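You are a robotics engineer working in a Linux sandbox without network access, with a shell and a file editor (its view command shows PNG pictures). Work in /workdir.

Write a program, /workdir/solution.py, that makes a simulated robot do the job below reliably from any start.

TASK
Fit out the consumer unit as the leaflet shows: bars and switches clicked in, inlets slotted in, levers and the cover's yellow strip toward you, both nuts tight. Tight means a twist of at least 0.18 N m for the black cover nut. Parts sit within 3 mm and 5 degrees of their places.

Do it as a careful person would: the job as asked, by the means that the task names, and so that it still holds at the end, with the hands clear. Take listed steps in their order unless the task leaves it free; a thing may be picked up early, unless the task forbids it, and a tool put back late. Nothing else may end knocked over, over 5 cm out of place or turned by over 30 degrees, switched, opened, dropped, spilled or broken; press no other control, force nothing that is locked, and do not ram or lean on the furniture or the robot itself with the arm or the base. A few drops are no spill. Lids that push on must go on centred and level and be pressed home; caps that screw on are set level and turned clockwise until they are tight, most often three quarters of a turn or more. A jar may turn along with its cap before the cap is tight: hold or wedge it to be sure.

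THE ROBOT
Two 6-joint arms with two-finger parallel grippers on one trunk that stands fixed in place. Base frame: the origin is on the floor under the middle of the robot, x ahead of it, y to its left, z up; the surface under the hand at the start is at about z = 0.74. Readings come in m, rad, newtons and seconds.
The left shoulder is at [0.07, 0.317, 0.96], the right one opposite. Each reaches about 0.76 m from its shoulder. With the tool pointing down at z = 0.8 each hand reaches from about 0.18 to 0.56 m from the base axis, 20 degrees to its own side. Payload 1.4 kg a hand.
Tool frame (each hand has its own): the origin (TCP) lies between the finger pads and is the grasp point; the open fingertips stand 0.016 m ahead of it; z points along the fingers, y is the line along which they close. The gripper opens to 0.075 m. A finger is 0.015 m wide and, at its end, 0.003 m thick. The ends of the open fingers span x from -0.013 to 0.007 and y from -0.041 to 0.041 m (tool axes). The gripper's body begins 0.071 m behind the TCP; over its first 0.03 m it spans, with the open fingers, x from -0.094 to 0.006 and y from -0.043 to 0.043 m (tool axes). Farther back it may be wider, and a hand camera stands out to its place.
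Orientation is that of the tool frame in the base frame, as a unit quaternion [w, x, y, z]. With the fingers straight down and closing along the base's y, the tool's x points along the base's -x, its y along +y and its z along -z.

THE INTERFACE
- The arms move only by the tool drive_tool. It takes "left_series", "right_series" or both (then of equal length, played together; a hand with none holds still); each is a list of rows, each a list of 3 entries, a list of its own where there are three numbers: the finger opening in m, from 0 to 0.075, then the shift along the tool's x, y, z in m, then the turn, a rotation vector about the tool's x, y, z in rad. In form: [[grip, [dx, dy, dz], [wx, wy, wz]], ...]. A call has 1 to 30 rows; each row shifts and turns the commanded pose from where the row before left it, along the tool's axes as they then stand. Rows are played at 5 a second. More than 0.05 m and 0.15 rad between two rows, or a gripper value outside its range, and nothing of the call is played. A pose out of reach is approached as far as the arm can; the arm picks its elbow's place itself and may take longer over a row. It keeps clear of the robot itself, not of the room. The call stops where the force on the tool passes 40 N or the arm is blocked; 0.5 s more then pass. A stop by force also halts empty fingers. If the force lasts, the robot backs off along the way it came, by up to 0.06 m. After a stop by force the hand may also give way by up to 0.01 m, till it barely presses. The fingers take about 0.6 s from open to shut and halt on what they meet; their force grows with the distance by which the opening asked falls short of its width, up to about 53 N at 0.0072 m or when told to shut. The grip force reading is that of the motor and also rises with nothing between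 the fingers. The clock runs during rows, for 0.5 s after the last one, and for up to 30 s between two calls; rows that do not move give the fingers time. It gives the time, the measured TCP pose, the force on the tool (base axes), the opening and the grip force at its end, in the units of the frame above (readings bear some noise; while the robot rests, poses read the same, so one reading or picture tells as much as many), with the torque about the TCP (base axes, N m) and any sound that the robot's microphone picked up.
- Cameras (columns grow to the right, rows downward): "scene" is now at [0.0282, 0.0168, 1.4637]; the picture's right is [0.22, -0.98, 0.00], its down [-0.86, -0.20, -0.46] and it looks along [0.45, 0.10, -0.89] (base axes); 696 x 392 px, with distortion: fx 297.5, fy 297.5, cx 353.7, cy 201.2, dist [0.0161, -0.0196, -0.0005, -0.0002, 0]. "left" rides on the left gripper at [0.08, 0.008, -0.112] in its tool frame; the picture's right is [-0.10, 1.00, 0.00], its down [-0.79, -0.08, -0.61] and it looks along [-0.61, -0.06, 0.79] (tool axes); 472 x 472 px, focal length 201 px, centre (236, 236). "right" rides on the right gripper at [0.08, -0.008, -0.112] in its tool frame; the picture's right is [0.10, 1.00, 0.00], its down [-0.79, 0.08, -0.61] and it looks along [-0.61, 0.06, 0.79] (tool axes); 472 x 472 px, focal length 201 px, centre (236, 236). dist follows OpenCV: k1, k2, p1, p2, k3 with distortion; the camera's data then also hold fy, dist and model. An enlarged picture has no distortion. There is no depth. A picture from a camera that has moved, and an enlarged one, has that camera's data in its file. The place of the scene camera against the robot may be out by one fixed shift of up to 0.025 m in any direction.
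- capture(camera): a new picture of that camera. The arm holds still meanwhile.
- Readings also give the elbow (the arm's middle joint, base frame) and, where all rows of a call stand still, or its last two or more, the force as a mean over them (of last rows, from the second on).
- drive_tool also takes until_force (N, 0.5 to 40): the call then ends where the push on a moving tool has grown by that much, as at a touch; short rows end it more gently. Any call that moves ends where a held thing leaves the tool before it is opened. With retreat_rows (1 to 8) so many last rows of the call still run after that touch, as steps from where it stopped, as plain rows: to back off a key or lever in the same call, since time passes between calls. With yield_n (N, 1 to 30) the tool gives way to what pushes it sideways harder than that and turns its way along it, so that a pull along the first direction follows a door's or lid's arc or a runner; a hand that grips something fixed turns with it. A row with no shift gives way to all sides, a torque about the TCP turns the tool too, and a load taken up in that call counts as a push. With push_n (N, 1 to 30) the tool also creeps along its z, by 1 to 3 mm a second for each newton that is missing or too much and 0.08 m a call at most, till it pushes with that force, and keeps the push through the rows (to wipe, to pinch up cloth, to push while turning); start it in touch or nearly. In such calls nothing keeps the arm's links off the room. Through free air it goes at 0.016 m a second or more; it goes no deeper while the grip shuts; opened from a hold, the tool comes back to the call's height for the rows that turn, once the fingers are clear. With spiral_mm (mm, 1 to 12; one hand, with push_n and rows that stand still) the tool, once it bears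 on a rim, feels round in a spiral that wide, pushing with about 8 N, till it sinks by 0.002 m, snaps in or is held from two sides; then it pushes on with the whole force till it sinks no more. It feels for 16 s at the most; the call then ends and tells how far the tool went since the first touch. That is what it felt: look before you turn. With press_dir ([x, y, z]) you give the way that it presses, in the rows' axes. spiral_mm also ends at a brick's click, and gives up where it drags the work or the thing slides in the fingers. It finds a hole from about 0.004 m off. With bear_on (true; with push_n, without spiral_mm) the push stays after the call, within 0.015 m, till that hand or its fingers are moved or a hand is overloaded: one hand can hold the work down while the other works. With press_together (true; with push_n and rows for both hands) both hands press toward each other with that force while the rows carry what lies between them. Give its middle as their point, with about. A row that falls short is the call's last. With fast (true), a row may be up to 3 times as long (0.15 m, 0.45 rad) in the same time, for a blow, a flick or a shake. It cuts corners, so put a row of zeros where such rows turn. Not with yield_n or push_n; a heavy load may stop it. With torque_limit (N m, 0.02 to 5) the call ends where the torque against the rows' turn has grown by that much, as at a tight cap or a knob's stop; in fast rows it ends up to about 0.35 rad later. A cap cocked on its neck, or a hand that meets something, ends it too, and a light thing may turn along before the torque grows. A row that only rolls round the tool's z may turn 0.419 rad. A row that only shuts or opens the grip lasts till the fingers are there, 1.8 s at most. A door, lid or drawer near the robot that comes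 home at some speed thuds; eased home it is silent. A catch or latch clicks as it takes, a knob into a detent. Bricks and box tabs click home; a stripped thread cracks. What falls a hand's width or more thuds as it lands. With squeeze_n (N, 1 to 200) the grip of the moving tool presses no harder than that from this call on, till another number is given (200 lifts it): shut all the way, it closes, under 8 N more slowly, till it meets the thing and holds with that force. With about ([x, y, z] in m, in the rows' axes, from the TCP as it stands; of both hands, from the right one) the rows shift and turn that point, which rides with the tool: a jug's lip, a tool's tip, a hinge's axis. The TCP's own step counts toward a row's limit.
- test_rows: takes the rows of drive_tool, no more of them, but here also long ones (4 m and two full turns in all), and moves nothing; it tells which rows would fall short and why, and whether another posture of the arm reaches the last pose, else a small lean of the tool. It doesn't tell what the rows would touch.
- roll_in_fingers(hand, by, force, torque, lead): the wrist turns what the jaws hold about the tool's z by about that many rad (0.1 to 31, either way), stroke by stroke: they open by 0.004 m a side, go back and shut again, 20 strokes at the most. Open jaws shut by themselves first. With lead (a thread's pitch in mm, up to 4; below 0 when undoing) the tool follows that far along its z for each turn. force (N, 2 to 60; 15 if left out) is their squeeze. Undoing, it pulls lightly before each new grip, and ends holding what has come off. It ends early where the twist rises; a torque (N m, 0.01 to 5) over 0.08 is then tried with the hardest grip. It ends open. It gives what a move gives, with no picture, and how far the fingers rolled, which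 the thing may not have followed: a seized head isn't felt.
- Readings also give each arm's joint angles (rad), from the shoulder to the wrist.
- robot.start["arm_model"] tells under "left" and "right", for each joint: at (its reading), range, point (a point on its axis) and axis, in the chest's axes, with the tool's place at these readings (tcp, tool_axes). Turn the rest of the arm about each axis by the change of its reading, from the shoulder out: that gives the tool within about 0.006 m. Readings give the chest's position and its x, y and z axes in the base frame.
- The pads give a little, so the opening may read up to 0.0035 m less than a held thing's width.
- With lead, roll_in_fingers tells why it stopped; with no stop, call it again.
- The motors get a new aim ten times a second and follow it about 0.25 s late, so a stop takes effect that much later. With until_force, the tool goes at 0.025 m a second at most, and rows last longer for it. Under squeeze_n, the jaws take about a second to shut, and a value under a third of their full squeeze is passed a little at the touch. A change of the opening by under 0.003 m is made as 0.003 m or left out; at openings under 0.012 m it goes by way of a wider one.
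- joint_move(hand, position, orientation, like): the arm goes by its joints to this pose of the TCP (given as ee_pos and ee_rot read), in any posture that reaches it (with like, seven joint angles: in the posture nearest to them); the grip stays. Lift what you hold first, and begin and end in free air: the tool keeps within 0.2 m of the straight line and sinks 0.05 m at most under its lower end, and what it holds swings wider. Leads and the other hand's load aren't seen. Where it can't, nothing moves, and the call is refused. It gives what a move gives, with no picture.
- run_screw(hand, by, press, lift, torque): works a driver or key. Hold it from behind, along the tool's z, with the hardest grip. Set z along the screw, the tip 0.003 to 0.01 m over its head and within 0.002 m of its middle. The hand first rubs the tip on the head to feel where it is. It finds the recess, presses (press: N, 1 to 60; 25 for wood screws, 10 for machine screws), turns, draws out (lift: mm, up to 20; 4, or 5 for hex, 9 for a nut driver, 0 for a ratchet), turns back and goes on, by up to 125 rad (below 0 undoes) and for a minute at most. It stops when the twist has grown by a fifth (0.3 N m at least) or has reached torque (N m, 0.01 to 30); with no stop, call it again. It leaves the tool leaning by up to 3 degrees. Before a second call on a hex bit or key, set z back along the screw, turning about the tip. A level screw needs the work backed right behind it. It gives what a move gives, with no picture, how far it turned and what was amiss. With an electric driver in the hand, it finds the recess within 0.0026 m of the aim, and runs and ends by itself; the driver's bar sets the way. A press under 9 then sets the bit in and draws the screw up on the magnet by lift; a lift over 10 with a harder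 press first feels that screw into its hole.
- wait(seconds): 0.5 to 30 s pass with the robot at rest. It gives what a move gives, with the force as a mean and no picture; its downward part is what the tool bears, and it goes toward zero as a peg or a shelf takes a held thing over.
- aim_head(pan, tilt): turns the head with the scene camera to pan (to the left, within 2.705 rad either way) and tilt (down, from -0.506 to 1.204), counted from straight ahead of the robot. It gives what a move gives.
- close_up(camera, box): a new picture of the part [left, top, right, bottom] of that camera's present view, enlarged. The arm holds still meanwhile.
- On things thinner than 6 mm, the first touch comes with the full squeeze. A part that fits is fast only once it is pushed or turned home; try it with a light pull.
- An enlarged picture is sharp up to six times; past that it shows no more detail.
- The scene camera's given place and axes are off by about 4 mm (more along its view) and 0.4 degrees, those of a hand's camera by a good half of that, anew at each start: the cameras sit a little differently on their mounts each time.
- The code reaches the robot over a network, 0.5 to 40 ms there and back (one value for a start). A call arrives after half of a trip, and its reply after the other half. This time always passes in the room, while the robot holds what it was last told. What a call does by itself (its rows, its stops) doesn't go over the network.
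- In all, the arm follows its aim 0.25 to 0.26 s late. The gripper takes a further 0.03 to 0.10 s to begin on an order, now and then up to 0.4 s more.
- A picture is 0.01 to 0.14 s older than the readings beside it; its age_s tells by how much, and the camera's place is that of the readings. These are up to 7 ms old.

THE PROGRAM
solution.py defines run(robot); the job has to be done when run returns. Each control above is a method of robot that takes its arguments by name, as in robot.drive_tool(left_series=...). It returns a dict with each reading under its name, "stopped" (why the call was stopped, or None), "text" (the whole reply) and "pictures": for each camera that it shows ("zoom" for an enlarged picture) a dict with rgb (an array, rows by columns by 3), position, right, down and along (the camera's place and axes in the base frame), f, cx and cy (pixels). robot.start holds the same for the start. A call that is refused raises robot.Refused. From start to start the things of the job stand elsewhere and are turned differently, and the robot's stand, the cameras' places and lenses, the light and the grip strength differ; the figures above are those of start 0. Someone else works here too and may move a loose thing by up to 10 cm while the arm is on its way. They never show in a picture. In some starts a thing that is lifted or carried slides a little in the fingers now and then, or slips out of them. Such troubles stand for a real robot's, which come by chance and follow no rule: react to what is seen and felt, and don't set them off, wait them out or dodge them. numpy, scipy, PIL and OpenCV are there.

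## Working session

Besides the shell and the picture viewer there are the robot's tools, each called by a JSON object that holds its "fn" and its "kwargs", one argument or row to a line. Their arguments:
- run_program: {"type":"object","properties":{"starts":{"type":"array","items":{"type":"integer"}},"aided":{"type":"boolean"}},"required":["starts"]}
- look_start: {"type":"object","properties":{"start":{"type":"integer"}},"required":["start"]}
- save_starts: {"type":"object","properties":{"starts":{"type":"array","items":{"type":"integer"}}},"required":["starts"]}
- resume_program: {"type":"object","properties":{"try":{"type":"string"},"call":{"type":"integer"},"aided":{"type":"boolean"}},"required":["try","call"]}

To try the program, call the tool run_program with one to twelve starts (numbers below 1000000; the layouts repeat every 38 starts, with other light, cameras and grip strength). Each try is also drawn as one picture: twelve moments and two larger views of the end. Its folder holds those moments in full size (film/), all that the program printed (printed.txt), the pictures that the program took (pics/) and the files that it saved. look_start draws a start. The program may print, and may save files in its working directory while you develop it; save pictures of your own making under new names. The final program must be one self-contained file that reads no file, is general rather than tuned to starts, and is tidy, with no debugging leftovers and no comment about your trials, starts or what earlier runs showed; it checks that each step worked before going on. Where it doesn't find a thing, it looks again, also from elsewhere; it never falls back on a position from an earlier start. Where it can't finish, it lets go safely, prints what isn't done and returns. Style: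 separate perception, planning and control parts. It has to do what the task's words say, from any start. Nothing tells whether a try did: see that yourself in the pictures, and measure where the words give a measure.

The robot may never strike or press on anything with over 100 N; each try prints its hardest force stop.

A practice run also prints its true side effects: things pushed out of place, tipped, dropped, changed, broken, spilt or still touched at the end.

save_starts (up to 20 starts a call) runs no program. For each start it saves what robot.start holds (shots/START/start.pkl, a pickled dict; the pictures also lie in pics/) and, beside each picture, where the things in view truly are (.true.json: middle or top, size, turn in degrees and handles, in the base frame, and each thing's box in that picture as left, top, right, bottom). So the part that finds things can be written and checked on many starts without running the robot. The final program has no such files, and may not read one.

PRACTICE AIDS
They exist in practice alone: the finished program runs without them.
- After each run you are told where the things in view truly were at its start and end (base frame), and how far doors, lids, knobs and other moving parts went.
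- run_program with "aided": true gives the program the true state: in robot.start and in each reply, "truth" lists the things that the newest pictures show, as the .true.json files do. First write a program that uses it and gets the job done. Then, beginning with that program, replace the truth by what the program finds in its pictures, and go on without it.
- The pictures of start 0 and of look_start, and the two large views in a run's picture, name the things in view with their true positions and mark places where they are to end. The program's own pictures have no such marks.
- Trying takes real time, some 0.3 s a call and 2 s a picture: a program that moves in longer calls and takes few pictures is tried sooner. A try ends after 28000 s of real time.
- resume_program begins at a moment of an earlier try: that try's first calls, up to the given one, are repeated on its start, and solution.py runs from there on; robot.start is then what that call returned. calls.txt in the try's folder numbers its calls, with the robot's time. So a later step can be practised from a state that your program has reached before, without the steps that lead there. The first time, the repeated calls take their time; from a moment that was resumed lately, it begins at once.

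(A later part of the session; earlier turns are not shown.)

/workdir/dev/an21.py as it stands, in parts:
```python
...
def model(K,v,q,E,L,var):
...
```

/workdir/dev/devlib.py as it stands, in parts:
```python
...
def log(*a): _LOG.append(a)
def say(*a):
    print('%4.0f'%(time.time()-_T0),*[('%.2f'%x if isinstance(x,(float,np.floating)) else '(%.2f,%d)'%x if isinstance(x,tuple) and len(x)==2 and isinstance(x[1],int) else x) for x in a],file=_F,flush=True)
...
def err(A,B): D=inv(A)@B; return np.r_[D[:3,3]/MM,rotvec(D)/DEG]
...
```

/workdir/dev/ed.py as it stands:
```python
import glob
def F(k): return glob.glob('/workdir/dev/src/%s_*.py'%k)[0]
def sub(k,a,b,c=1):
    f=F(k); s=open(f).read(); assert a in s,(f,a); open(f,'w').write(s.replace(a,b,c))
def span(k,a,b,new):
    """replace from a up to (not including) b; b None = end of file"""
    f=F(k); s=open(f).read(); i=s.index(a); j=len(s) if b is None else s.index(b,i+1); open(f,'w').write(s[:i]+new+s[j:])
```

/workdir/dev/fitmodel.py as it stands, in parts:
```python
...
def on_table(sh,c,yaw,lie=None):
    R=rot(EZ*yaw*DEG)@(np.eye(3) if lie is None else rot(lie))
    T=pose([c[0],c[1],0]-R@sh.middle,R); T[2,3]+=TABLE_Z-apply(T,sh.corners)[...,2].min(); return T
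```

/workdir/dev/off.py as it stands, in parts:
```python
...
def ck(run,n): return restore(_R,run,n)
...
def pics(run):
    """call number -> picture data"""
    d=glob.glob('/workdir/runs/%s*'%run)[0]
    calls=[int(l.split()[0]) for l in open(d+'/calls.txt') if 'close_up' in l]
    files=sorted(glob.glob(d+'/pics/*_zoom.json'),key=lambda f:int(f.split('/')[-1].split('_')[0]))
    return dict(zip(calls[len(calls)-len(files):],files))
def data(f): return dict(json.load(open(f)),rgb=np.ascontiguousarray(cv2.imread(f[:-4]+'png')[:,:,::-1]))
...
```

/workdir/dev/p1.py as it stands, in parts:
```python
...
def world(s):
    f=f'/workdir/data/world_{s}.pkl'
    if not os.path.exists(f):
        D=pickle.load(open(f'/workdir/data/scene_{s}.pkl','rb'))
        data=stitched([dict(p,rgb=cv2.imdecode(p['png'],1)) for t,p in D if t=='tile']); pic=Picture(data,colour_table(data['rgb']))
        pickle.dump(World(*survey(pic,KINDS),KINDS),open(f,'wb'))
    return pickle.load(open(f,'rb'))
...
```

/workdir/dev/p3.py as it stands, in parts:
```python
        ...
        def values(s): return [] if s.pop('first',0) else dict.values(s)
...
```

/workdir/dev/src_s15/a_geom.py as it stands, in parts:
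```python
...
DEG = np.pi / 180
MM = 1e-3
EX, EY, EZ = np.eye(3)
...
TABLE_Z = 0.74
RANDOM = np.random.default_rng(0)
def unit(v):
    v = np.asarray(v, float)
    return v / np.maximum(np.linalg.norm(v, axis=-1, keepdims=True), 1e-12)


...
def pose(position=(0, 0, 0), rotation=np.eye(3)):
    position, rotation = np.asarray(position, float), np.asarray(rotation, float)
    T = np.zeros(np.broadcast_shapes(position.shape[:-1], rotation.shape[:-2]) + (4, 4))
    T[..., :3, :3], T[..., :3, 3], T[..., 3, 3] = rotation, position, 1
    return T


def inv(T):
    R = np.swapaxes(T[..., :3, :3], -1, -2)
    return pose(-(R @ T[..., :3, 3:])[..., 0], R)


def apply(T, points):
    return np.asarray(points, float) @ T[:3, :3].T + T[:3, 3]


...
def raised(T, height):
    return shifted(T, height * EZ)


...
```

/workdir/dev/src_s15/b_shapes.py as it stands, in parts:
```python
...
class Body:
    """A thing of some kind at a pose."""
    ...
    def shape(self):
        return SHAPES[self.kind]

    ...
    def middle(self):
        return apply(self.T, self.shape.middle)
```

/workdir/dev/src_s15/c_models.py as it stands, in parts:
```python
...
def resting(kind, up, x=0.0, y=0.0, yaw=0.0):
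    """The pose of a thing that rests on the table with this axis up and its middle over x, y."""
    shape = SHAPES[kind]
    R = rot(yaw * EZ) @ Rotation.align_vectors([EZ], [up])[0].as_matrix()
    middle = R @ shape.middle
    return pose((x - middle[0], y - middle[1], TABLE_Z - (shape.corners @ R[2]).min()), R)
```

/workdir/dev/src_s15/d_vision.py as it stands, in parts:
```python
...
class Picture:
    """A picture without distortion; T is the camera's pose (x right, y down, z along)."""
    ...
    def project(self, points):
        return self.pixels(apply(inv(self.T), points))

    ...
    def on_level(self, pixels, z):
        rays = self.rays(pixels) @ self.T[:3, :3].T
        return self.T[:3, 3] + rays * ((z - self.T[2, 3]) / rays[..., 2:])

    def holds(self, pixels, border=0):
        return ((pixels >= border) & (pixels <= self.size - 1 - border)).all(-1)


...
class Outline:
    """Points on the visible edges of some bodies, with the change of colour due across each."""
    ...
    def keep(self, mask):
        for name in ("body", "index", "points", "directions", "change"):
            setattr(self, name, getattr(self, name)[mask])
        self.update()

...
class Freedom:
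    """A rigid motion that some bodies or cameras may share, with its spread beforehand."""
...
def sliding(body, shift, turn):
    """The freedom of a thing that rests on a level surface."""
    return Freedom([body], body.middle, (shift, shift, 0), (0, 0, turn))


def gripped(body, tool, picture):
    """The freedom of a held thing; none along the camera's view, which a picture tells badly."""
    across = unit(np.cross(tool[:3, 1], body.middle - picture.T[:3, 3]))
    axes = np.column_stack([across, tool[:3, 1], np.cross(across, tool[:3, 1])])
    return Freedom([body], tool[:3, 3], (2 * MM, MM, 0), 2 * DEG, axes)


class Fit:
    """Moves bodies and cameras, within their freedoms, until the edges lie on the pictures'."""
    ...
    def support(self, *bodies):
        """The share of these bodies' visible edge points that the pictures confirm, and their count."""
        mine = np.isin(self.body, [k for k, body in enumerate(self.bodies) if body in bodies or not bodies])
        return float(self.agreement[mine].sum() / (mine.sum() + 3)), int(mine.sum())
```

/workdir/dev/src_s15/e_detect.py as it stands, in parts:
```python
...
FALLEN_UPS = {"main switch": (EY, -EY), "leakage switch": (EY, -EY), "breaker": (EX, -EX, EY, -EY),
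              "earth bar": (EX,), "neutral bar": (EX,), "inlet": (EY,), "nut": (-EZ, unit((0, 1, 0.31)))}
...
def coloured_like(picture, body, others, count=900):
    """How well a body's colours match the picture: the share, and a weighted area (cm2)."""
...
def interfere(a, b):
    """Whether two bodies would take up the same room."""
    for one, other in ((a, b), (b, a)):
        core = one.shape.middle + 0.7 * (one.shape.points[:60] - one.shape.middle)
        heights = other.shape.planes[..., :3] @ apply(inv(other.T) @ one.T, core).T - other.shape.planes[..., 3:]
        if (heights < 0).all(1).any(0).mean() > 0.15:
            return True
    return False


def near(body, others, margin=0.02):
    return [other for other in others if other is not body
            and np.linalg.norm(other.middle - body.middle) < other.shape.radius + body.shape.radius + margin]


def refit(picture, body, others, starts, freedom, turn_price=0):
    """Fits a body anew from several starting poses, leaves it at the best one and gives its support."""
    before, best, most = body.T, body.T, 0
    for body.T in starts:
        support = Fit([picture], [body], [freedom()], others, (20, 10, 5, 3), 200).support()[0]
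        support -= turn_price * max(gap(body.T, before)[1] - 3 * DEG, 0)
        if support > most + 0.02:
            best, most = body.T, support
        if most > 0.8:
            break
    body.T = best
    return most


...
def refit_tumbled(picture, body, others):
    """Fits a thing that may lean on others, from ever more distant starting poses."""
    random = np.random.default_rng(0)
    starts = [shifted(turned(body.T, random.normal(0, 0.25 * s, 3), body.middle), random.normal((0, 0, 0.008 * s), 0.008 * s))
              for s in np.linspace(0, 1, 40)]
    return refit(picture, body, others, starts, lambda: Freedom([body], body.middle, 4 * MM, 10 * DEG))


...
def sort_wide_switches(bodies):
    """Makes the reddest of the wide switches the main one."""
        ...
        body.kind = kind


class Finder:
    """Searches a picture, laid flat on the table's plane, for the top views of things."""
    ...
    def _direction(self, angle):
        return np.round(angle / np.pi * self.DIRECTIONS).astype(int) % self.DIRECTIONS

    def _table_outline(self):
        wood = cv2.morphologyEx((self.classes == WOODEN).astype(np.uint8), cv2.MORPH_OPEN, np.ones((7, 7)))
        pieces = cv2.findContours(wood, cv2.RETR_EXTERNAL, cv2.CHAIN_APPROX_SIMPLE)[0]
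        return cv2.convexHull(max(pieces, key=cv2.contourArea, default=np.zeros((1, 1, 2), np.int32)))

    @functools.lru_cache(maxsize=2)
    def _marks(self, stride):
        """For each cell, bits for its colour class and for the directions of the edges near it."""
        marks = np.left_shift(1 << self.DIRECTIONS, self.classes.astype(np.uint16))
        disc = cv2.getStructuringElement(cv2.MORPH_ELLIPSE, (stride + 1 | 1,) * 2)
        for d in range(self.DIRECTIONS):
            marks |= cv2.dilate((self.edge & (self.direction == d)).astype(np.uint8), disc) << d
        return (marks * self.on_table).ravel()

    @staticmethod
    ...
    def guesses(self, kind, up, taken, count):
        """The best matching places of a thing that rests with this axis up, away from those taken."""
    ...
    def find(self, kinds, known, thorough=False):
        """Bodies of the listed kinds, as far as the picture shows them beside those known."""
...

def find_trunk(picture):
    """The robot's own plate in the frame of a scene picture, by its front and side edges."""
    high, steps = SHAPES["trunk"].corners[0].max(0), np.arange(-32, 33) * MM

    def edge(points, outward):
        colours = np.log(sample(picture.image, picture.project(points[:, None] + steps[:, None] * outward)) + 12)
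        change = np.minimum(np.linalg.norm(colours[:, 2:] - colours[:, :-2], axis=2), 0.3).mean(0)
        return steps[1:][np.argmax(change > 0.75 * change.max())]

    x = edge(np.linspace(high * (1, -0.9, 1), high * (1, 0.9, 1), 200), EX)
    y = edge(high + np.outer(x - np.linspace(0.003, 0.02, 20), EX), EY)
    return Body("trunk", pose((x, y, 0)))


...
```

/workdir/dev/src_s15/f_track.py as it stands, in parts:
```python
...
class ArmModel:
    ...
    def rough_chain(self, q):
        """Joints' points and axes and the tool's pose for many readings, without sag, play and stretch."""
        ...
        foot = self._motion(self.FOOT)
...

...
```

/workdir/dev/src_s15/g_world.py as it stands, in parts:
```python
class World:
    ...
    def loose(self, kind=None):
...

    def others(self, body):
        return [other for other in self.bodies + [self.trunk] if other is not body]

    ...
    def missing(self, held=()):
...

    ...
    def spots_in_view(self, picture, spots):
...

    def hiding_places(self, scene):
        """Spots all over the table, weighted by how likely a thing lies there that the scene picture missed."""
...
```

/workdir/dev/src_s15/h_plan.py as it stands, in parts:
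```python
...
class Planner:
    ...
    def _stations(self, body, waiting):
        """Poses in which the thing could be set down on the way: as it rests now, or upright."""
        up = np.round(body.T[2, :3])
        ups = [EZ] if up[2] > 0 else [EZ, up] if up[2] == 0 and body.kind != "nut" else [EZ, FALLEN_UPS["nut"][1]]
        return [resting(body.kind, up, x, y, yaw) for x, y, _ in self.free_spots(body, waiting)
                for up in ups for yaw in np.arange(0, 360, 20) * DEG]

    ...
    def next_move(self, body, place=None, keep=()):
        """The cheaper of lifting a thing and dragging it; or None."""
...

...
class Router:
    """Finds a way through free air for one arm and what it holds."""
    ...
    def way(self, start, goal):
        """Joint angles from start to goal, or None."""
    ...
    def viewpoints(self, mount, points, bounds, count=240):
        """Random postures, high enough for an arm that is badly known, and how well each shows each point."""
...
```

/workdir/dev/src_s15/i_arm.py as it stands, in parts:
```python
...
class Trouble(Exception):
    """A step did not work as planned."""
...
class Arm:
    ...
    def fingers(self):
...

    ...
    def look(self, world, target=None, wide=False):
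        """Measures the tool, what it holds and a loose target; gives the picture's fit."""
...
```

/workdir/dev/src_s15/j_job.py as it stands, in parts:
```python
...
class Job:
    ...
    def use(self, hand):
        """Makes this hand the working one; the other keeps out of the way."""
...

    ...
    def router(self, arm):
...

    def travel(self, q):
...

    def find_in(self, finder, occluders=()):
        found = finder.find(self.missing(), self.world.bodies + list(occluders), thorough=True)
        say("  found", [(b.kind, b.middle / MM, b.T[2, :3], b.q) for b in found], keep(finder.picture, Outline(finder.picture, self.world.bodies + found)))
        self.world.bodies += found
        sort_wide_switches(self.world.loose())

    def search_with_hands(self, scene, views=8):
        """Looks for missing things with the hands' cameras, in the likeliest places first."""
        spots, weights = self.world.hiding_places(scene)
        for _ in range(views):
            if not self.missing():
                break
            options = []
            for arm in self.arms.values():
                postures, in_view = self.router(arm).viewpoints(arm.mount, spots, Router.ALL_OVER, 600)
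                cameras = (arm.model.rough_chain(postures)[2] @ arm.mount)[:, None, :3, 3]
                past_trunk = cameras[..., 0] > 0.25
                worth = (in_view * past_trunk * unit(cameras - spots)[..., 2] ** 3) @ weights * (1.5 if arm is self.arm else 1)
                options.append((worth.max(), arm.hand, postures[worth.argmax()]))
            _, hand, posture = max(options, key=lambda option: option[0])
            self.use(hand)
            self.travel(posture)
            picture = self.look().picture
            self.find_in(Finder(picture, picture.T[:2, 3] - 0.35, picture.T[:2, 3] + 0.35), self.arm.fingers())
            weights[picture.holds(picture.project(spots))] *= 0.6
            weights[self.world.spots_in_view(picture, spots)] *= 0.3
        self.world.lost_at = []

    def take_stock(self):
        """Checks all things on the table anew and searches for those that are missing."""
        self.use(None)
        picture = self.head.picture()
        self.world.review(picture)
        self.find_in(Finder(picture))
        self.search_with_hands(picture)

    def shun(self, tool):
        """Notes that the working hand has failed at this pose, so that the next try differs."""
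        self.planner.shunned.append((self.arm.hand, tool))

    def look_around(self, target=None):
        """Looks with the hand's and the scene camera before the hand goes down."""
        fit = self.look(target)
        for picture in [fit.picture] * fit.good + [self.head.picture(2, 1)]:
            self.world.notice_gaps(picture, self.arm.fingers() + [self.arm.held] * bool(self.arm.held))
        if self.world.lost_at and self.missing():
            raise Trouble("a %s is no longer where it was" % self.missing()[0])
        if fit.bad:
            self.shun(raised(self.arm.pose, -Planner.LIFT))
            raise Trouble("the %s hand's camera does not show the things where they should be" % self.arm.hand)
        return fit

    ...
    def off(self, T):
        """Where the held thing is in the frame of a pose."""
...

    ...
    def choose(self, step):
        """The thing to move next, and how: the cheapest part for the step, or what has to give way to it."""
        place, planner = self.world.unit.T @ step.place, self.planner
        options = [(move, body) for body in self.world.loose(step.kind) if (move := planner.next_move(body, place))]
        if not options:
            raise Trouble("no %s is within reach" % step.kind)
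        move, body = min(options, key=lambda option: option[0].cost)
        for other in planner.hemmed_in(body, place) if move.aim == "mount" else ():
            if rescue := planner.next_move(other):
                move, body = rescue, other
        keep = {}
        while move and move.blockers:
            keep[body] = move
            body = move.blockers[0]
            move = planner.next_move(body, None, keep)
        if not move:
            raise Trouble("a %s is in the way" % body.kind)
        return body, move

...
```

```bash
cd /workdir/dev; cat > an36.py <<'EOF'
exec(open('/workdir/dev/off.py').read())
run='057_start133'
job,step,move=ck(run,329)
P=pics(run); n=max(k for k in P if k<=329)
arm=job.arm
pic=Picture(data(P[n]),arm.colours,arm.pose@arm.mount)
known=job.world.bodies+arm.fingers()+[arm.held]
place=move.target[:3,3]
def directions(count):
    z=np.linspace(-1,1,count); a=2.4*np.arange(count); r=np.sqrt(1-z*z)
    return np.column_stack([r*np.cos(a),r*np.sin(a),z])
t=time.time()
f=Finder(pic,place[:2]-0.12,place[:2]+0.12); f.on_table[:]=1
opts=[b for up in directions(100) for b in f.guesses('inlet',up,[],1)]
print(len(opts),time.time()-t); t=time.time()
res=[]
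for b in opts:
    others=near(b,known)
    fit=Fit([pic],[b],[Freedom([b],b.middle,6*MM,12*DEG)],others,(10,5,3),120)
    share,area=coloured_like(pic,b,others,400)
    res.append((fit.support()[0],fit.support()[1],share,area,b))
print(time.time()-t)
res.sort(key=lambda r:-r[3]*r[0]**6)
for r in res[:12]: print('%.2f %d %.2f %.1f'%r[:4],err(move.target,r[4].T),r[4].middle/MM)
keep(pic,Outline(pic,[res[0][4]],known))
EOF
python3 an36.py; cp /tmp/off/v/001.jpg /tmp/a.jpg
```

```text
100 5.54217529296875
0.6526312828063965
0.62 60 0.96 14.6 [ 10.3   4.2   8.9  -7.4 -39.6  13.3] [587.1 -28.4 766.2]
0.57 57 0.96 15.3 [-11.9   0.7  12.5  55.6  19.2 155.3] [585.3 -29.5 769.6]
0.55 55 0.96 15.4 [-15.0   5.4  37.4 -28.8 136.1 -15.3] [586.7 -26.7 767.5]
0.64 50 0.97 6.2 [-17.6  -3.5  27.1 -67.7 -91.4 -50.9] [595.2  -7.5 765.1]
0.52 51 0.93 14.2 [-11.3   8.6  40.2 147.1  12.3  45.8] [584.3 -28.7 770.4]
0.51 71 0.96 13.8 [   9.6   12.7   33.6   11.9 -124.0   32.5] [586.5 -26.5 767.7]
0.49 52 0.96 16.1 [  10.4   10.4   36.5  -13.2 -137.0   38.4] [585.3 -29.0 767.9]
0.54 46 0.96 6.3 [-23.7  16.5  37.1  95.8 127.5 -18.5] [591.9  -8.4 764.1]
0.57 35 0.97 4.6 [-20.9   3.6  15.4 -44.1 -55.0 -65.6] [601.8  -4.9 766.2]
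0.47 65 0.95 14.7 [ -8.9   3.7   7.2  41.7  22.3 148.8] [588.7 -30.7 765.5]
0.50 49 0.93 9.8 [-15.6  13.3  31.2 -81.0 156.3  -7.5] [594.7 -15.9 756.8]
0.46 61 0.94 14.6 [ 13.8  -3.3  10.9 -36.9 -48.4  12.9] [586.8 -30.0 763.2]
```

```bash
cd /workdir/dev; cat >> an36.py <<'EOF'
t=time.time()
for r in res[:12]:
    b=r[4]; others=near(b,known)
    s=refit_tumbled(pic,b,others); s2=refit_tumbled(pic,b,others)
    share,area=coloured_like(pic,b,others,400)
    print('%.2f %.2f %.2f %.1f'%(s,s2,share,area),err(move.target,b.T),b.middle/MM,any(interfere(b,o) for o in others))
print(time.time()-t)
EOF
python3 an36.py | tail -13
```

```text
0.65 0.66 0.96 14.5 [ 11.2   5.1   8.9  -6.5 -41.6  10.5] [588.0 -28.9 765.8] False
0.81 0.84 0.99 14.8 [ -13.9   -2.4   17.3  -70.4   -9.7 -162.9] [581.9 -28.9 773.1] False
0.58 0.61 0.97 14.8 [-13.1   2.8  38.8 -14.2 137.7  -5.1] [585.0 -28.7 768.9] False
0.70 0.71 0.98 4.3 [ -19.4    1.0   44.1  -80.0 -102.3  -40.2] [597.4  -6.3 777.3] False
0.57 0.62 0.98 15.2 [-11.4   2.4  42.0 163.4  15.2  51.4] [583.2 -28.8 770.9] False
0.84 0.83 0.99 14.7 [  12.4    1.5   41.7    4.1 -132.3    7.1] [581.7 -29.0 773.1] False
0.84 0.83 0.99 14.7 [  12.4    1.4   41.8    4.0 -132.2    7.0] [581.6 -29.0 773.3] False
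0.60 0.61 0.98 6.4 [-23.2  15.0  39.1  96.9 127.0 -25.5] [589.5  -7.7 766.4] False
0.60 0.64 0.98 4.5 [-20.8   3.1  15.4 -40.1 -49.7 -68.9] [600.4  -5.5 768.0] False
0.71 0.84 0.99 15.0 [ -13.8   -2.2   17.0  -70.0  -10.3 -163.7] [582.2 -28.9 772.8] False
0.49 0.48 0.92 9.6 [-15.7  13.5  31.1 -82.3 156.3  -6.9] [595.0 -15.6 756.7] False
0.48 0.49 0.94 14.8 [ 13.8  -3.3  11.1 -35.7 -48.6  13.3] [586.4 -29.9 763.6] False
6.360896587371826
```

```bash
cd /workdir/dev; sed -n 1,112p src/c_models.py; sed -n 140,158p src/h_plan.py
```

```text
SIDES = (-1, 1)
UPRIGHT_DISC = (np.pi / 2, 0, 0)
NOSE, LEVER = 1, (2, 3)  # their numbers among a switch's solids

# Places in the unit's frame (mm): x runs along the rail to the right, y away from the robot.
FLOOR, RIM, POST_X, POST_TOP, STUD_TOP = 3.5, 21, 138, 52, 69.5
RAIL_SEAT, PITCH, COVER_SEAT, COVER_TOP = 5.5, 18.2, 22.5, 33
THREAD_START, STUD_FREE = 60.5, 16.5
BAR_X, BAR_Y = (-80, 0, 80), -66
INLET_X, INLET_Y = (-84, -28, 28, 84), 80.1


def switch_shape(modules, colour):
    """A rail switch standing on its feet, with the lever toward -y."""
    w = 9 * modules - 0.15
    solids = [box(w, 41, (5.6, 44), WHITE), box(w, 22.1, (44, 66), WHITE),
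              box(w - 2.1, (-16.7, -10.4), (66, 73), colour), box(w - 2, (-18, 0), (66, 66.4), colour)]
    for s in SIDES:
        foot = (17.8 * s, 41 * s)
        solids.append(Solid([rect(w - 1.5, (20.1 * s, 40 * s), 0), rect(w, foot, 2.5), rect(w, foot, 5.6)], WHITE))
        for x in 18 * (np.arange(modules) - (modules - 1) / 2):
            solids.append(cylinder(x, 32 * s, 3.8, (44, 44.2), STEEL, sharp=False, sides=8))
            solids.append(box((x - 3.9, x + 3.9), (41 * s, 41.2 * s), (20, 30), BLACK))
    if colour == BLUE:
        solids.append(box((4.2, 12.9), (7.2, 16), (66, 67.6), YELLOW))
    return Shape(solids)


def bar_shape(colour):
    solids = [Solid([rect(29, 5.5, 0), rect(30, 6.5, 1), rect(30, 6.5, 16)], colour), box(28, 3.75, (16, 24), BRASS)]
    for x in 9 * (np.arange(6) - 2.5):
        solids.append(cylinder(x, 0, 2.6, (24, 26), STEEL, sharp=False, sides=8))
        solids.append(cylinder(x, 20, 1.95, (-3.85, 3.85), BLACK, sides=8).moved(turn=UPRIGHT_DISC))
    return Shape(solids, 1.2 * MM)


def inlet_shape():
    return Shape([box(17.3, 6.9, (0, 36), SLATE), box(22, 2, (0, 35), SLATE),
                  cylinder(0, 18, 11.5, (-7.4, 7.4), (190, 180, 170)).moved(turn=UPRIGHT_DISC)], 1.2 * MM)


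def nut_shape():
    return Shape([cylinder(0, 0, 12.1, (12.5, 26.4), BLACK), cylinder(0, 0, 9, (0, 2.4), BLACK),
                  cylinder(0, 0, 6.7, (2.4, 12.5), BLACK), cylinder(0, 0, 2.75, (26.4, 26.5), SOOT, sides=8)], MM)


def cover_shape():
    """The cover with its window and the collar round it; the yellow strip lies toward -y."""
    plate, collar = (COVER_TOP - 2.5, COVER_TOP), (COVER_TOP, 46)
    solids = [box(111, (-60, -38), (COVER_TOP, COVER_TOP + 0.2), YELLOW), box(155, (-95, -92), (0, plate[0]), WHITE)]
    for s in SIDES:
        solids += [box(155, (23.5 * s, 95 * s), plate, WHITE), box((111 * s, 155 * s), 23.5, plate, WHITE),
                   box((112 * s, 155 * s), (92, 95), (0, plate[0]), WHITE), box((152 * s, 155 * s), 92, (0, plate[0]), WHITE),
                   box(113.9, (23.5 * s, 26.4 * s), collar, WHITE), box((111 * s, 113.9 * s), 23.5, collar, WHITE),
                   cylinder(POST_X * s, 0, 3.3, (COVER_TOP, COVER_TOP + 0.05), BLACK, sharp=False, sides=8)]
    return Shape(solids, 2.5 * MM)


def pocket(x, y, half_x, half_y, cheek, top, wall, lead):
    """Two U-shaped guides with a lead-in, which take a part by its ends."""
    levels = ((0, FLOOR), (0, top - lead), (lead, top))
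    solids = []
    for s in SIDES:
        end = x + s * (half_x + wall)
        across = (y - half_y - wall, y + half_y + wall)
        solids.append(Solid([rect((x + s * (half_x + d), end), across, z) for d, z in levels], GREY))
        for r in SIDES:
            rings = [rect((x + s * cheek, end), (y + r * (half_y + d), y + r * (half_y + wall)), z) for d, z in levels]
            solids.append(Solid(rings, GREY))
    return solids


def unit_shape():
    solids = [box(155, 95, (0, FLOOR), GREY), box(155, (-95, -92.1), (FLOOR, RIM), GREY),
              box(121, 17.5, (FLOOR, 10.5), STEEL, sharp=False)]
    for s in SIDES:
        stop = [rect((x * s, 118 * s), 22, z) for x, z in ((109.5, FLOOR), (109.5, 25), (112.5, 29.2))]
        solids += [box((152.1 * s, 155 * s), 92.1, (FLOOR, RIM), GREY), Solid(stop, SLATE),
                   box((112 * s, 155 * s), (92.1, 95), (FLOOR, RIM), GREY),
                   box((155 * s, 177 * s), 11.9, (0, FLOOR), GREY),
                   cylinder(POST_X * s, 0, 7, (FLOOR, POST_TOP), GREY),
                   cylinder(POST_X * s, 0, 2.5, (POST_TOP, STUD_TOP), STEEL, sharp=False, sides=8)]
    for x in BAR_X:
        solids += pocket(x, BAR_Y, 30.3, 6.8, 24.4, 9, 2.7, 2.3)
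    for x in INLET_X:
        solids += pocket(x, INLET_Y, 22.3, 2.3, 18.3, 27.2, 3.1, 1.8)
    return Shape(solids, 2.5 * MM)


def finger_shape(side):
    """A finger as its hand's camera sees it, in the tool's axes and with the pad at y = 0."""
    levels = ((-62, -94, 4, 30), (-35, -56, 2.5, 20), (-11, -32.5, 1.3, 8), (15, -6.5, 0, 2.5))
    rings = [[(back, side * inner, z), (5, side * inner, z), (5, side * outer, z), (back, side * (inner + 2), z)][::side]
             for z, back, inner, outer in levels]
    return Shape([Solid(rings[k:k + 2], BLACK, sharp=k == 2) for k in range(3)], MM)


SHAPES = {"finger +": finger_shape(1), "finger -": finger_shape(-1),
          "breaker": switch_shape(1, BLACK), "main switch": switch_shape(2, RED),
          "leakage switch": switch_shape(2, BLUE), "earth bar": bar_shape(GREEN),
          "neutral bar": bar_shape(BLUE), "inlet": inlet_shape(), "nut": nut_shape(),
          "cover": cover_shape(), "unit": unit_shape(),
          "leaflet": Shape([box(210, (0, 2), (0, 305), WHITE)], 2.5 * MM),
          "trunk": Shape([box((-100, 163), 434, (780, 857), BLACK, False), box((-120, 20), 70, (857, 1400), BLACK)], 1)}
WIDE_SWITCHES, BARS = ("main switch", "leakage switch"), ("earth bar", "neutral bar")
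SWITCHES = WIDE_SWITCHES + ("breaker",)
SIDED = SWITCHES + ("cover",)  # these would also fit the wrong way round
LATCHING = BARS + SWITCHES
WEIGHTS = {"main switch": 2.0, "leakage switch": 2.0, "breaker": 1.1, "earth bar": 0.5, "neutral bar": 0.5,
           "inlet": 0.2, "nut": 0.1, "cover": 2.5}
    return result


def same_poses(kind, T):
    """The poses in which a thing looks and fits as in this one."""
    count = 24 if kind == "nut" else 2 if kind in BARS + ("inlet",) else 1
    return list(T @ pose(rotation=rot(np.arange(count)[:, None] * 2 * np.pi / count * EZ)))


def skewed(tools, angle):
    """Tool poses turned about the upright through their pads."""
    R = rot(angle * EZ) @ tools[..., :3, :3]
    return pose(tools[..., :3, 3] + (tools[..., :3, :3] - R) @ PAD, R)


def opening_for(width, skew=0):
    return np.minimum(width + 2 * FINGER_GAP + 0.07 * abs(skew), OPEN)
```

```bash
cd /workdir/dev; cat > _v.py <<'EOF'
exec(open('/workdir/dev/off.py').read())
P=pics('057_start133'); n=max(k for k in P if k<=329)
im=cv2.imread(P[n][:-4]+'png'); print(im.shape)
h,w=im.shape[:2]
c=im[int(h*0.33):int(h*0.8),int(w*0.35):int(w*0.72)]
c=np.clip((c/255.)**0.5*300,0,255).astype(np.uint8)
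cv2.imwrite('/tmp/m.png',cv2.resize(c,None,fx=3,fy=3,interpolation=cv2.INTER_CUBIC))
EOF
python3 _v.py; cat an35.py; python3 an35.py | grep -i inlet | head -20
```

```text
(472, 472, 3)
import glob,re,collections
n=0;runs=set()
for f in sorted(glob.glob('/workdir/runs/0[2-5]*/log.txt')):
    L=open(f).read().split('\n'); n+=any('cover (part' in l or 'nut' in l for l in L)
    for k,l in enumerate(L):
        if '!!' in l and 'left the tool' in l:
            j=k
            while j>0 and not re.search(r' call \d+',L[j]): j-=1
            ph=[x.split()[1] for x in L[j+1:k] if len(x.split())>1]
            if 'twist' in ph or 'stroke' in ph: continue
            t=ph[::-1].index('at') if 'at' in ph else len(ph)
            runs.add(f)
            print(f.split('/')[-2],re.sub(r'\[.*?\]|call \d+|skew.*','',L[j][5:]),'|',' '.join(ph[len(ph)-t:])[:60],'|',re.search(r'row \d+',l).group())
print(n,len(runs))
057_start133 inlet (part 4)  inlet  right 1.99 final tilt 35 44.00  | look hold look | row 7
```

View /tmp/m.png

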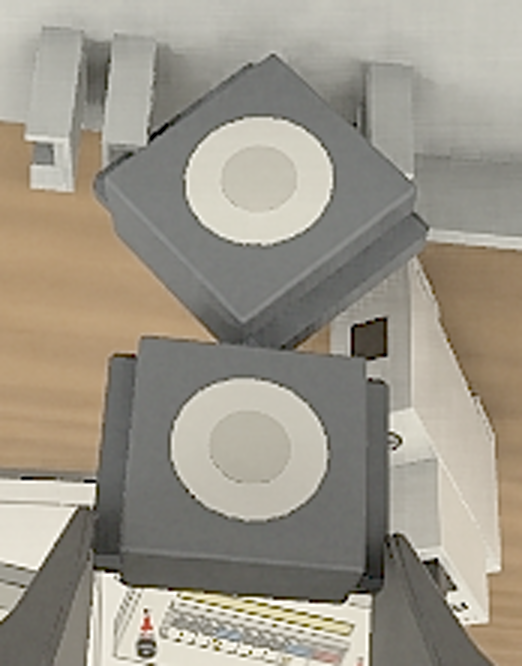

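```bash
cd /workdir/dev; cat > _e.py <<'EOF'
from ed import *
sub('e','''def find_trunk(picture):''','''def find_fallen(pictures, lost, known):
    """A lost thing that lies near its last place in any pose, also on top of others; as a list of one or none."""
    def worth(body, reaches):
        others = near(body, known)
        support = Fit(pictures, [body], [tumbling(body)], others, reaches, 120).support()[0]
        share, area = np.mean([coloured_like(picture, body, others, 400) for picture in pictures], 0)
        possible = share > 0.6 and not any(interfere(body, other) for other in others)
        body.q = (round(support, 2), round(share, 2), round(area, 1))
        return possible * area * (support + 0.02 * body.T[2, :3] @ lost.T[2, :3]) ** 6, support

    options = []
    for picture, level in zip(itertools.cycle(pictures), (0, 0.015, 0.035, 0.06)):
        view = copy.copy(picture)
        view.T = raised(picture.T, -level)
        finder = Finder(view, lost.middle[:2] - 0.12, lost.middle[:2] + 0.12)
        finder.overlook(Outline(picture, known, most=2000))
        for up in unit(RANDOM.normal(size=(120, 3))):
            options += [Body(lost.kind, raised(guess.T, level)) for guess in finder.guesses(lost.kind, up, [], 1)]
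    options = sorted(options, key=lambda body: worth(body, (10, 5, 3)))[-12:]
    for body in options * 2:
        refit_tumbled(pictures, body, near(body, known))
    results = {body: worth(body, (3,)) for body in options}
    say("  fallen", sorted([(round(float(r[0]), 2), b.q) for b, r in results.items()])[::-1][:4])
    return sorted((body for body in options if results[body][0] > 0.5 and results[body][1] > 0.65), key=results.get)[-1:]


def find_trunk(picture):''')
EOF
grep -n "refit(\|refit_tumbled(\|refit_resting(\|refit_held(\|lost_at" src/*.py
```

```text
src/e_detect.py:58:def refit(picture, body, others, starts, freedom, turn_price=0):
src/e_detect.py:72:def refit_resting(picture, body, others):
src/e_detect.py:75:    return refit(picture, body, others, starts, lambda: sliding(body, 6 * MM, 10 * DEG))
src/e_detect.py:78:def refit_held(picture, body, others, tool):
src/e_detect.py:84:    return refit(picture, body, others, starts, lambda: Freedom([body], pad, shift, turn, axes), turn_price=0.8)
src/e_detect.py:87:def refit_tumbled(picture, body, others):
src/e_detect.py:92:    return refit(picture, body, others, starts, lambda: Freedom([body], body.middle, 4 * MM, 10 * DEG))
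src/g_world.py:8:        self.lost_at = []  # where the missing things were last known to be
src/g_world.py:37:        self.lost_at.append(body.middle)
src/g_world.py:85:        for place in self.lost_at:
src/i_arm.py:258:        refit(picture, self.held, self.fingers(), tool @ holds, lambda: gripped(self.held, tool, picture))
src/i_arm.py:269:            better = refit_held(fit.picture, body, others, tool)
src/j_job.py:137:        self.world.lost_at = []
src/j_job.py:156:        if self.world.lost_at and self.missing():
src/j_job.py:177:        if fit.support(body)[0] < 0.65 and refit_resting(fit.picture, body, others) < 0.55:
src/j_job.py:183:            self.world.lost_at = []
src/j_job.py:310:        support = refit_tumbled(picture, body, near(body, self.world.bodies) + self.arm.fingers())
```

```bash
cd /workdir/dev; cat >> _e.py <<'EOF'
sub('e','def refit(picture, body,','def refit(pictures, body,')
sub('e','support = Fit([picture], [body], [freedom()]','support = Fit(pictures, [body], [freedom()]')
sub('e','return refit(picture, body, others, starts, lambda: sliding','return refit([picture], body, others, starts, lambda: sliding')
sub('e','return refit(picture, body, others, starts, lambda: Freedom([body], pad','return refit([picture], body, others, starts, lambda: Freedom([body], pad')
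sub('e','def refit_tumbled(picture,','def refit_tumbled(pictures,')
sub('e','return refit(picture, body, others, starts, lambda: Freedom([body], body.middle, 4 * MM, 10 * DEG))','return refit(pictures, body, others, starts, lambda: tumbling(body))')
sub('i','refit(picture, self.held','refit([picture], self.held')
sub('j','refit_tumbled(picture,','refit_tumbled([picture],')
sub('d','def gripped(body','''def tumbling(body):
    """The freedom of a thing that may lie in any way."""
    return Freedom([body], body.middle, 5 * MM, 10 * DEG)


def gripped(body''')
sub('e','''    @functools.lru_cache(maxsize=2)
''','''    def overlook(self, outline):
        """From now on searches on top of the known things as well, but leaves out their edges."""
        cells = (self.picture.on_level(outline.pixels, TABLE_Z)[:, :2] - self.low) / self.CELL
        known = np.histogram2d(*cells.T, [np.arange(size + 1) - 0.5 for size in self.edge.shape])[0]
        self.edge &= cv2.dilate(known, np.ones((3, 3))) == 0
        self.on_table[:] = 1

    @functools.lru_cache(maxsize=2)
''')
sub('g',"self.lost_at = []  # where the missing things were last known to be","self.lost = []  # the missing things, as they were last known")
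sub('g',"self.lost_at.append(body.middle)","self.lost.append(body)")
sub('g','''        for place in self.lost_at:
            weights += 5 * np.exp(-(np.linalg.norm((spots - place)[:, :2], axis=1) / 0.1) ** 2)''','''        for body in self.lost:
            weights += 5 * np.exp(-(np.linalg.norm((spots - body.middle)[:, :2], axis=1) / 0.1) ** 2)''')
span('j','    def find_in(self, finder','    def take_stock','''    def find_in(self, finder, occluders=()):
        found = finder.find(self.missing(), self.world.bodies + list(occluders), thorough=True)
        say("  found", [(b.kind, b.middle / MM, b.T[2, :3], b.q) for b in found], keep(finder.picture, Outline(finder.picture, self.world.bodies + found)))
        self.note_found(found)

    def note_found(self, bodies):
        self.world.bodies += bodies
        sort_wide_switches(self.world.loose())
        self.world.lost = [body for body in self.world.lost if body.kind in self.missing()]

    def view_of(self, spots, weights):
        """A picture from the hand that can show the most of these spots from above."""
        options = []
        for arm in self.arms.values():
            postures, in_view = self.router(arm).viewpoints(arm.mount, spots, Router.ALL_OVER, 600)
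            cameras = (arm.model.rough_chain(postures)[2] @ arm.mount)[:, None, :3, 3]
            useful = (cameras[..., 0] > 0.25) & (np.linalg.norm(cameras - (arm.pose @ arm.mount)[:3, 3], axis=2) > 0.08)
            worth = (in_view * useful * unit(cameras - spots)[..., 2] ** 3) @ weights * (1.5 if arm is self.arm else 1)
            options.append((worth.max(), arm.hand, postures[worth.argmax()]))
        _, hand, posture = max(options, key=lambda option: option[0])
        self.use(hand)
        self.travel(posture)
        return self.look().picture

    def search_with_hands(self, scene, views=8):
        """Looks for missing things with the hands' cameras: on the table, and then in any pose where they were lost."""
        spots, weights = self.world.hiding_places(scene)
        for _ in range(views):
            if self.missing():
                picture = self.view_of(spots, weights)
                self.find_in(Finder(picture, picture.T[:2, 3] - 0.35, picture.T[:2, 3] + 0.35), self.arm.fingers())
                weights[picture.holds(picture.project(spots))] *= 0.6
                weights[self.world.spots_in_view(picture, spots)] *= 0.3
        for body in self.world.lost * 2:
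            if body.kind in self.missing():
                spot, pictures, fingers = np.array([[*body.middle[:2], TABLE_Z + 0.03]]), [], []
                for _ in range(2):
                    pictures.append(self.view_of(spot, np.ones(1)))
                    fingers += self.arm.fingers()
                log("fallen", [(dict(rgb=p.rgb, f=p.f, cx=p.centre[0], cy=p.centre[1]), p.table, p.T) for p in pictures], (body.kind, body.T), [(b.kind, b.T) for b in self.world.bodies + fingers])
                found = find_fallen(pictures, body, self.world.bodies + fingers)
                say("  found fallen", [(b.kind, b.middle / MM, b.T[2, :3], b.q) for b in found], [keep(p, Outline(p, self.world.bodies + found)) for p in pictures])
                self.note_found(found)

''')
sub('j','''        fit = self.look(target)
        for picture in [fit''','''        fit, lost = self.look(target), len(self.world.lost)
        for picture in [fit''')
sub('j','''        if self.world.lost_at and self.missing():
            raise Trouble("a %s is no longer where it was" % self.missing()[0])''','''        if len(self.world.lost) > lost:
            raise Trouble("the %s is no longer where it was" % self.world.lost[-1].kind)''')
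sub('j','''            self.world.lost_at = []
            return False''','''            return False''')
sub('j','raise Trouble("a %s is in the way" % body.kind)','raise Trouble("the %s is in the way" % body.kind)')
sub('h','''        up = np.round(body.T[2, :3])
''','''        up = np.trunc(body.T[2, :3] / np.abs(body.T[2, :3]).max())
''')
EOF
python3 _e.py; sed -n 32,46p src/d_vision.py; sed -n 98,112p src/b_shapes.py; grep -n RANDOM src/*.py | head -3
```

```text
class Picture:
    """A picture without distortion; T is the camera's pose (x right, y down, z along)."""

    def __init__(self, data, table, T=None):
        self.rgb, self.table = data["rgb"], table
        self.f = float(data["f"])
        self.centre = np.array([data["cx"], data["cy"]]) - 0.5
        self.size = np.array(self.rgb.shape[1::-1])
        self.T = camera_pose(data) if T is None else T

    def image(self):
        return self.rgb.astype(np.float32)

class Body:
    """A thing of some kind at a pose."""

    def __init__(self, kind, T):
        self.kind, self.T = kind, T
        self.fixed = kind in ("unit", "leaflet", "trunk")
        self.redness = 0.0  # of a wide switch: how much more red than blue was seen on it

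    @property
    def shape(self):
        return SHAPES[self.kind]

    @property
    def middle(self):
        return apply(self.T, self.shape.middle)
src/a_geom.py:26:RANDOM = np.random.default_rng(0)
src/e_detect.py:311:        for up in unit(RANDOM.normal(size=(120, 3))):
src/h_plan.py:505:                k = RANDOM.integers(1, 4)
```

```bash
cd /workdir/dev; cat > _e.py <<'EOF'
from ed import *
span('h','        """Poses in which the thing could be set down on the way','        return [resting(body.kind, up, x, y, yaw) for','''        """Poses in which the thing could be set down on the way: upright, or on the side toward which it lies."""
        x, y, z = body.T[2, :3]
        side = np.copysign(EX, x) if abs(x) > abs(y) and body.kind != "inlet" else np.copysign(EY, y)
        ups = [EZ] if z > 0.8 else [EZ, FALLEN_UPS["nut"][1] if body.kind == "nut" else side]
''')
sub('g','''    def others(self, body):''','''    def strays(self):
        """The loose things that lie in the unit."""
        return [body for body in self.loose() if (np.abs(apply(inv(self.unit.T), body.middle)[:2]) < (0.155, 0.095)).all()]

    def others(self, body):''')
sub('j','''        """The thing to move next, and how: the cheapest part for the step, or what has to give way to it."""
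        place, planner = self.world.unit.T @ step.place, self.planner
        options = [(move, body) for body in self.world.loose(step.kind) if (move := planner.next_move(body, place))]
''','''        """The thing to move next, and how: a stray, the cheapest part for the step, or what has to give way to it."""
        place, planner = self.world.unit.T @ step.place, self.planner
        options = [(move, body) for body in self.world.strays() or self.world.loose(step.kind)
                   if (move := planner.next_move(body, place if body.kind == step.kind else None))]
''')
EOF
python3 _e.py; cat > an37.py <<'EOF'
exec(open('/workdir/dev/off.py').read())
run='057_start133'
job,step=ck(run,264)
P=pics(run); n=max(k for k in P if k<=264)
arm=job.arm
pic=Picture(data(P[n]),arm.colours,arm.pose@arm.mount)
b=min(job.world.loose('inlet'),key=lambda b:np.linalg.norm(b.middle[:2]-(0.631,0.223)))
o=near(b,job.world.bodies+arm.fingers())
print([x.kind for x in o])
print(coloured_like(pic,b,o,400),coloured_like(pic,b,[],400),coloured_like(pic,b,arm.fingers(),400),Fit([pic],[b],[sliding(b,MM,DEG)],o,(3,),150).support(),Fit([pic],[b],[sliding(b,MM,DEG)],arm.fingers(),(3,),150).support())
keep(pic,Outline(pic,[b],o))
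EOF
python3 an37.py; cp /tmp/off/v/001.jpg /tmp/a.jpg
```

```text
['leakage switch', 'leakage switch']
(np.float64(0.9326923076923078), 4.4219815000396006) (np.float64(0.5670329670329671), 1.7238035952523165) (np.float64(0.5670329670329671), 1.7238035952523165) (0.6781285104277679, 27) (0.2418554286750032, 84)
```

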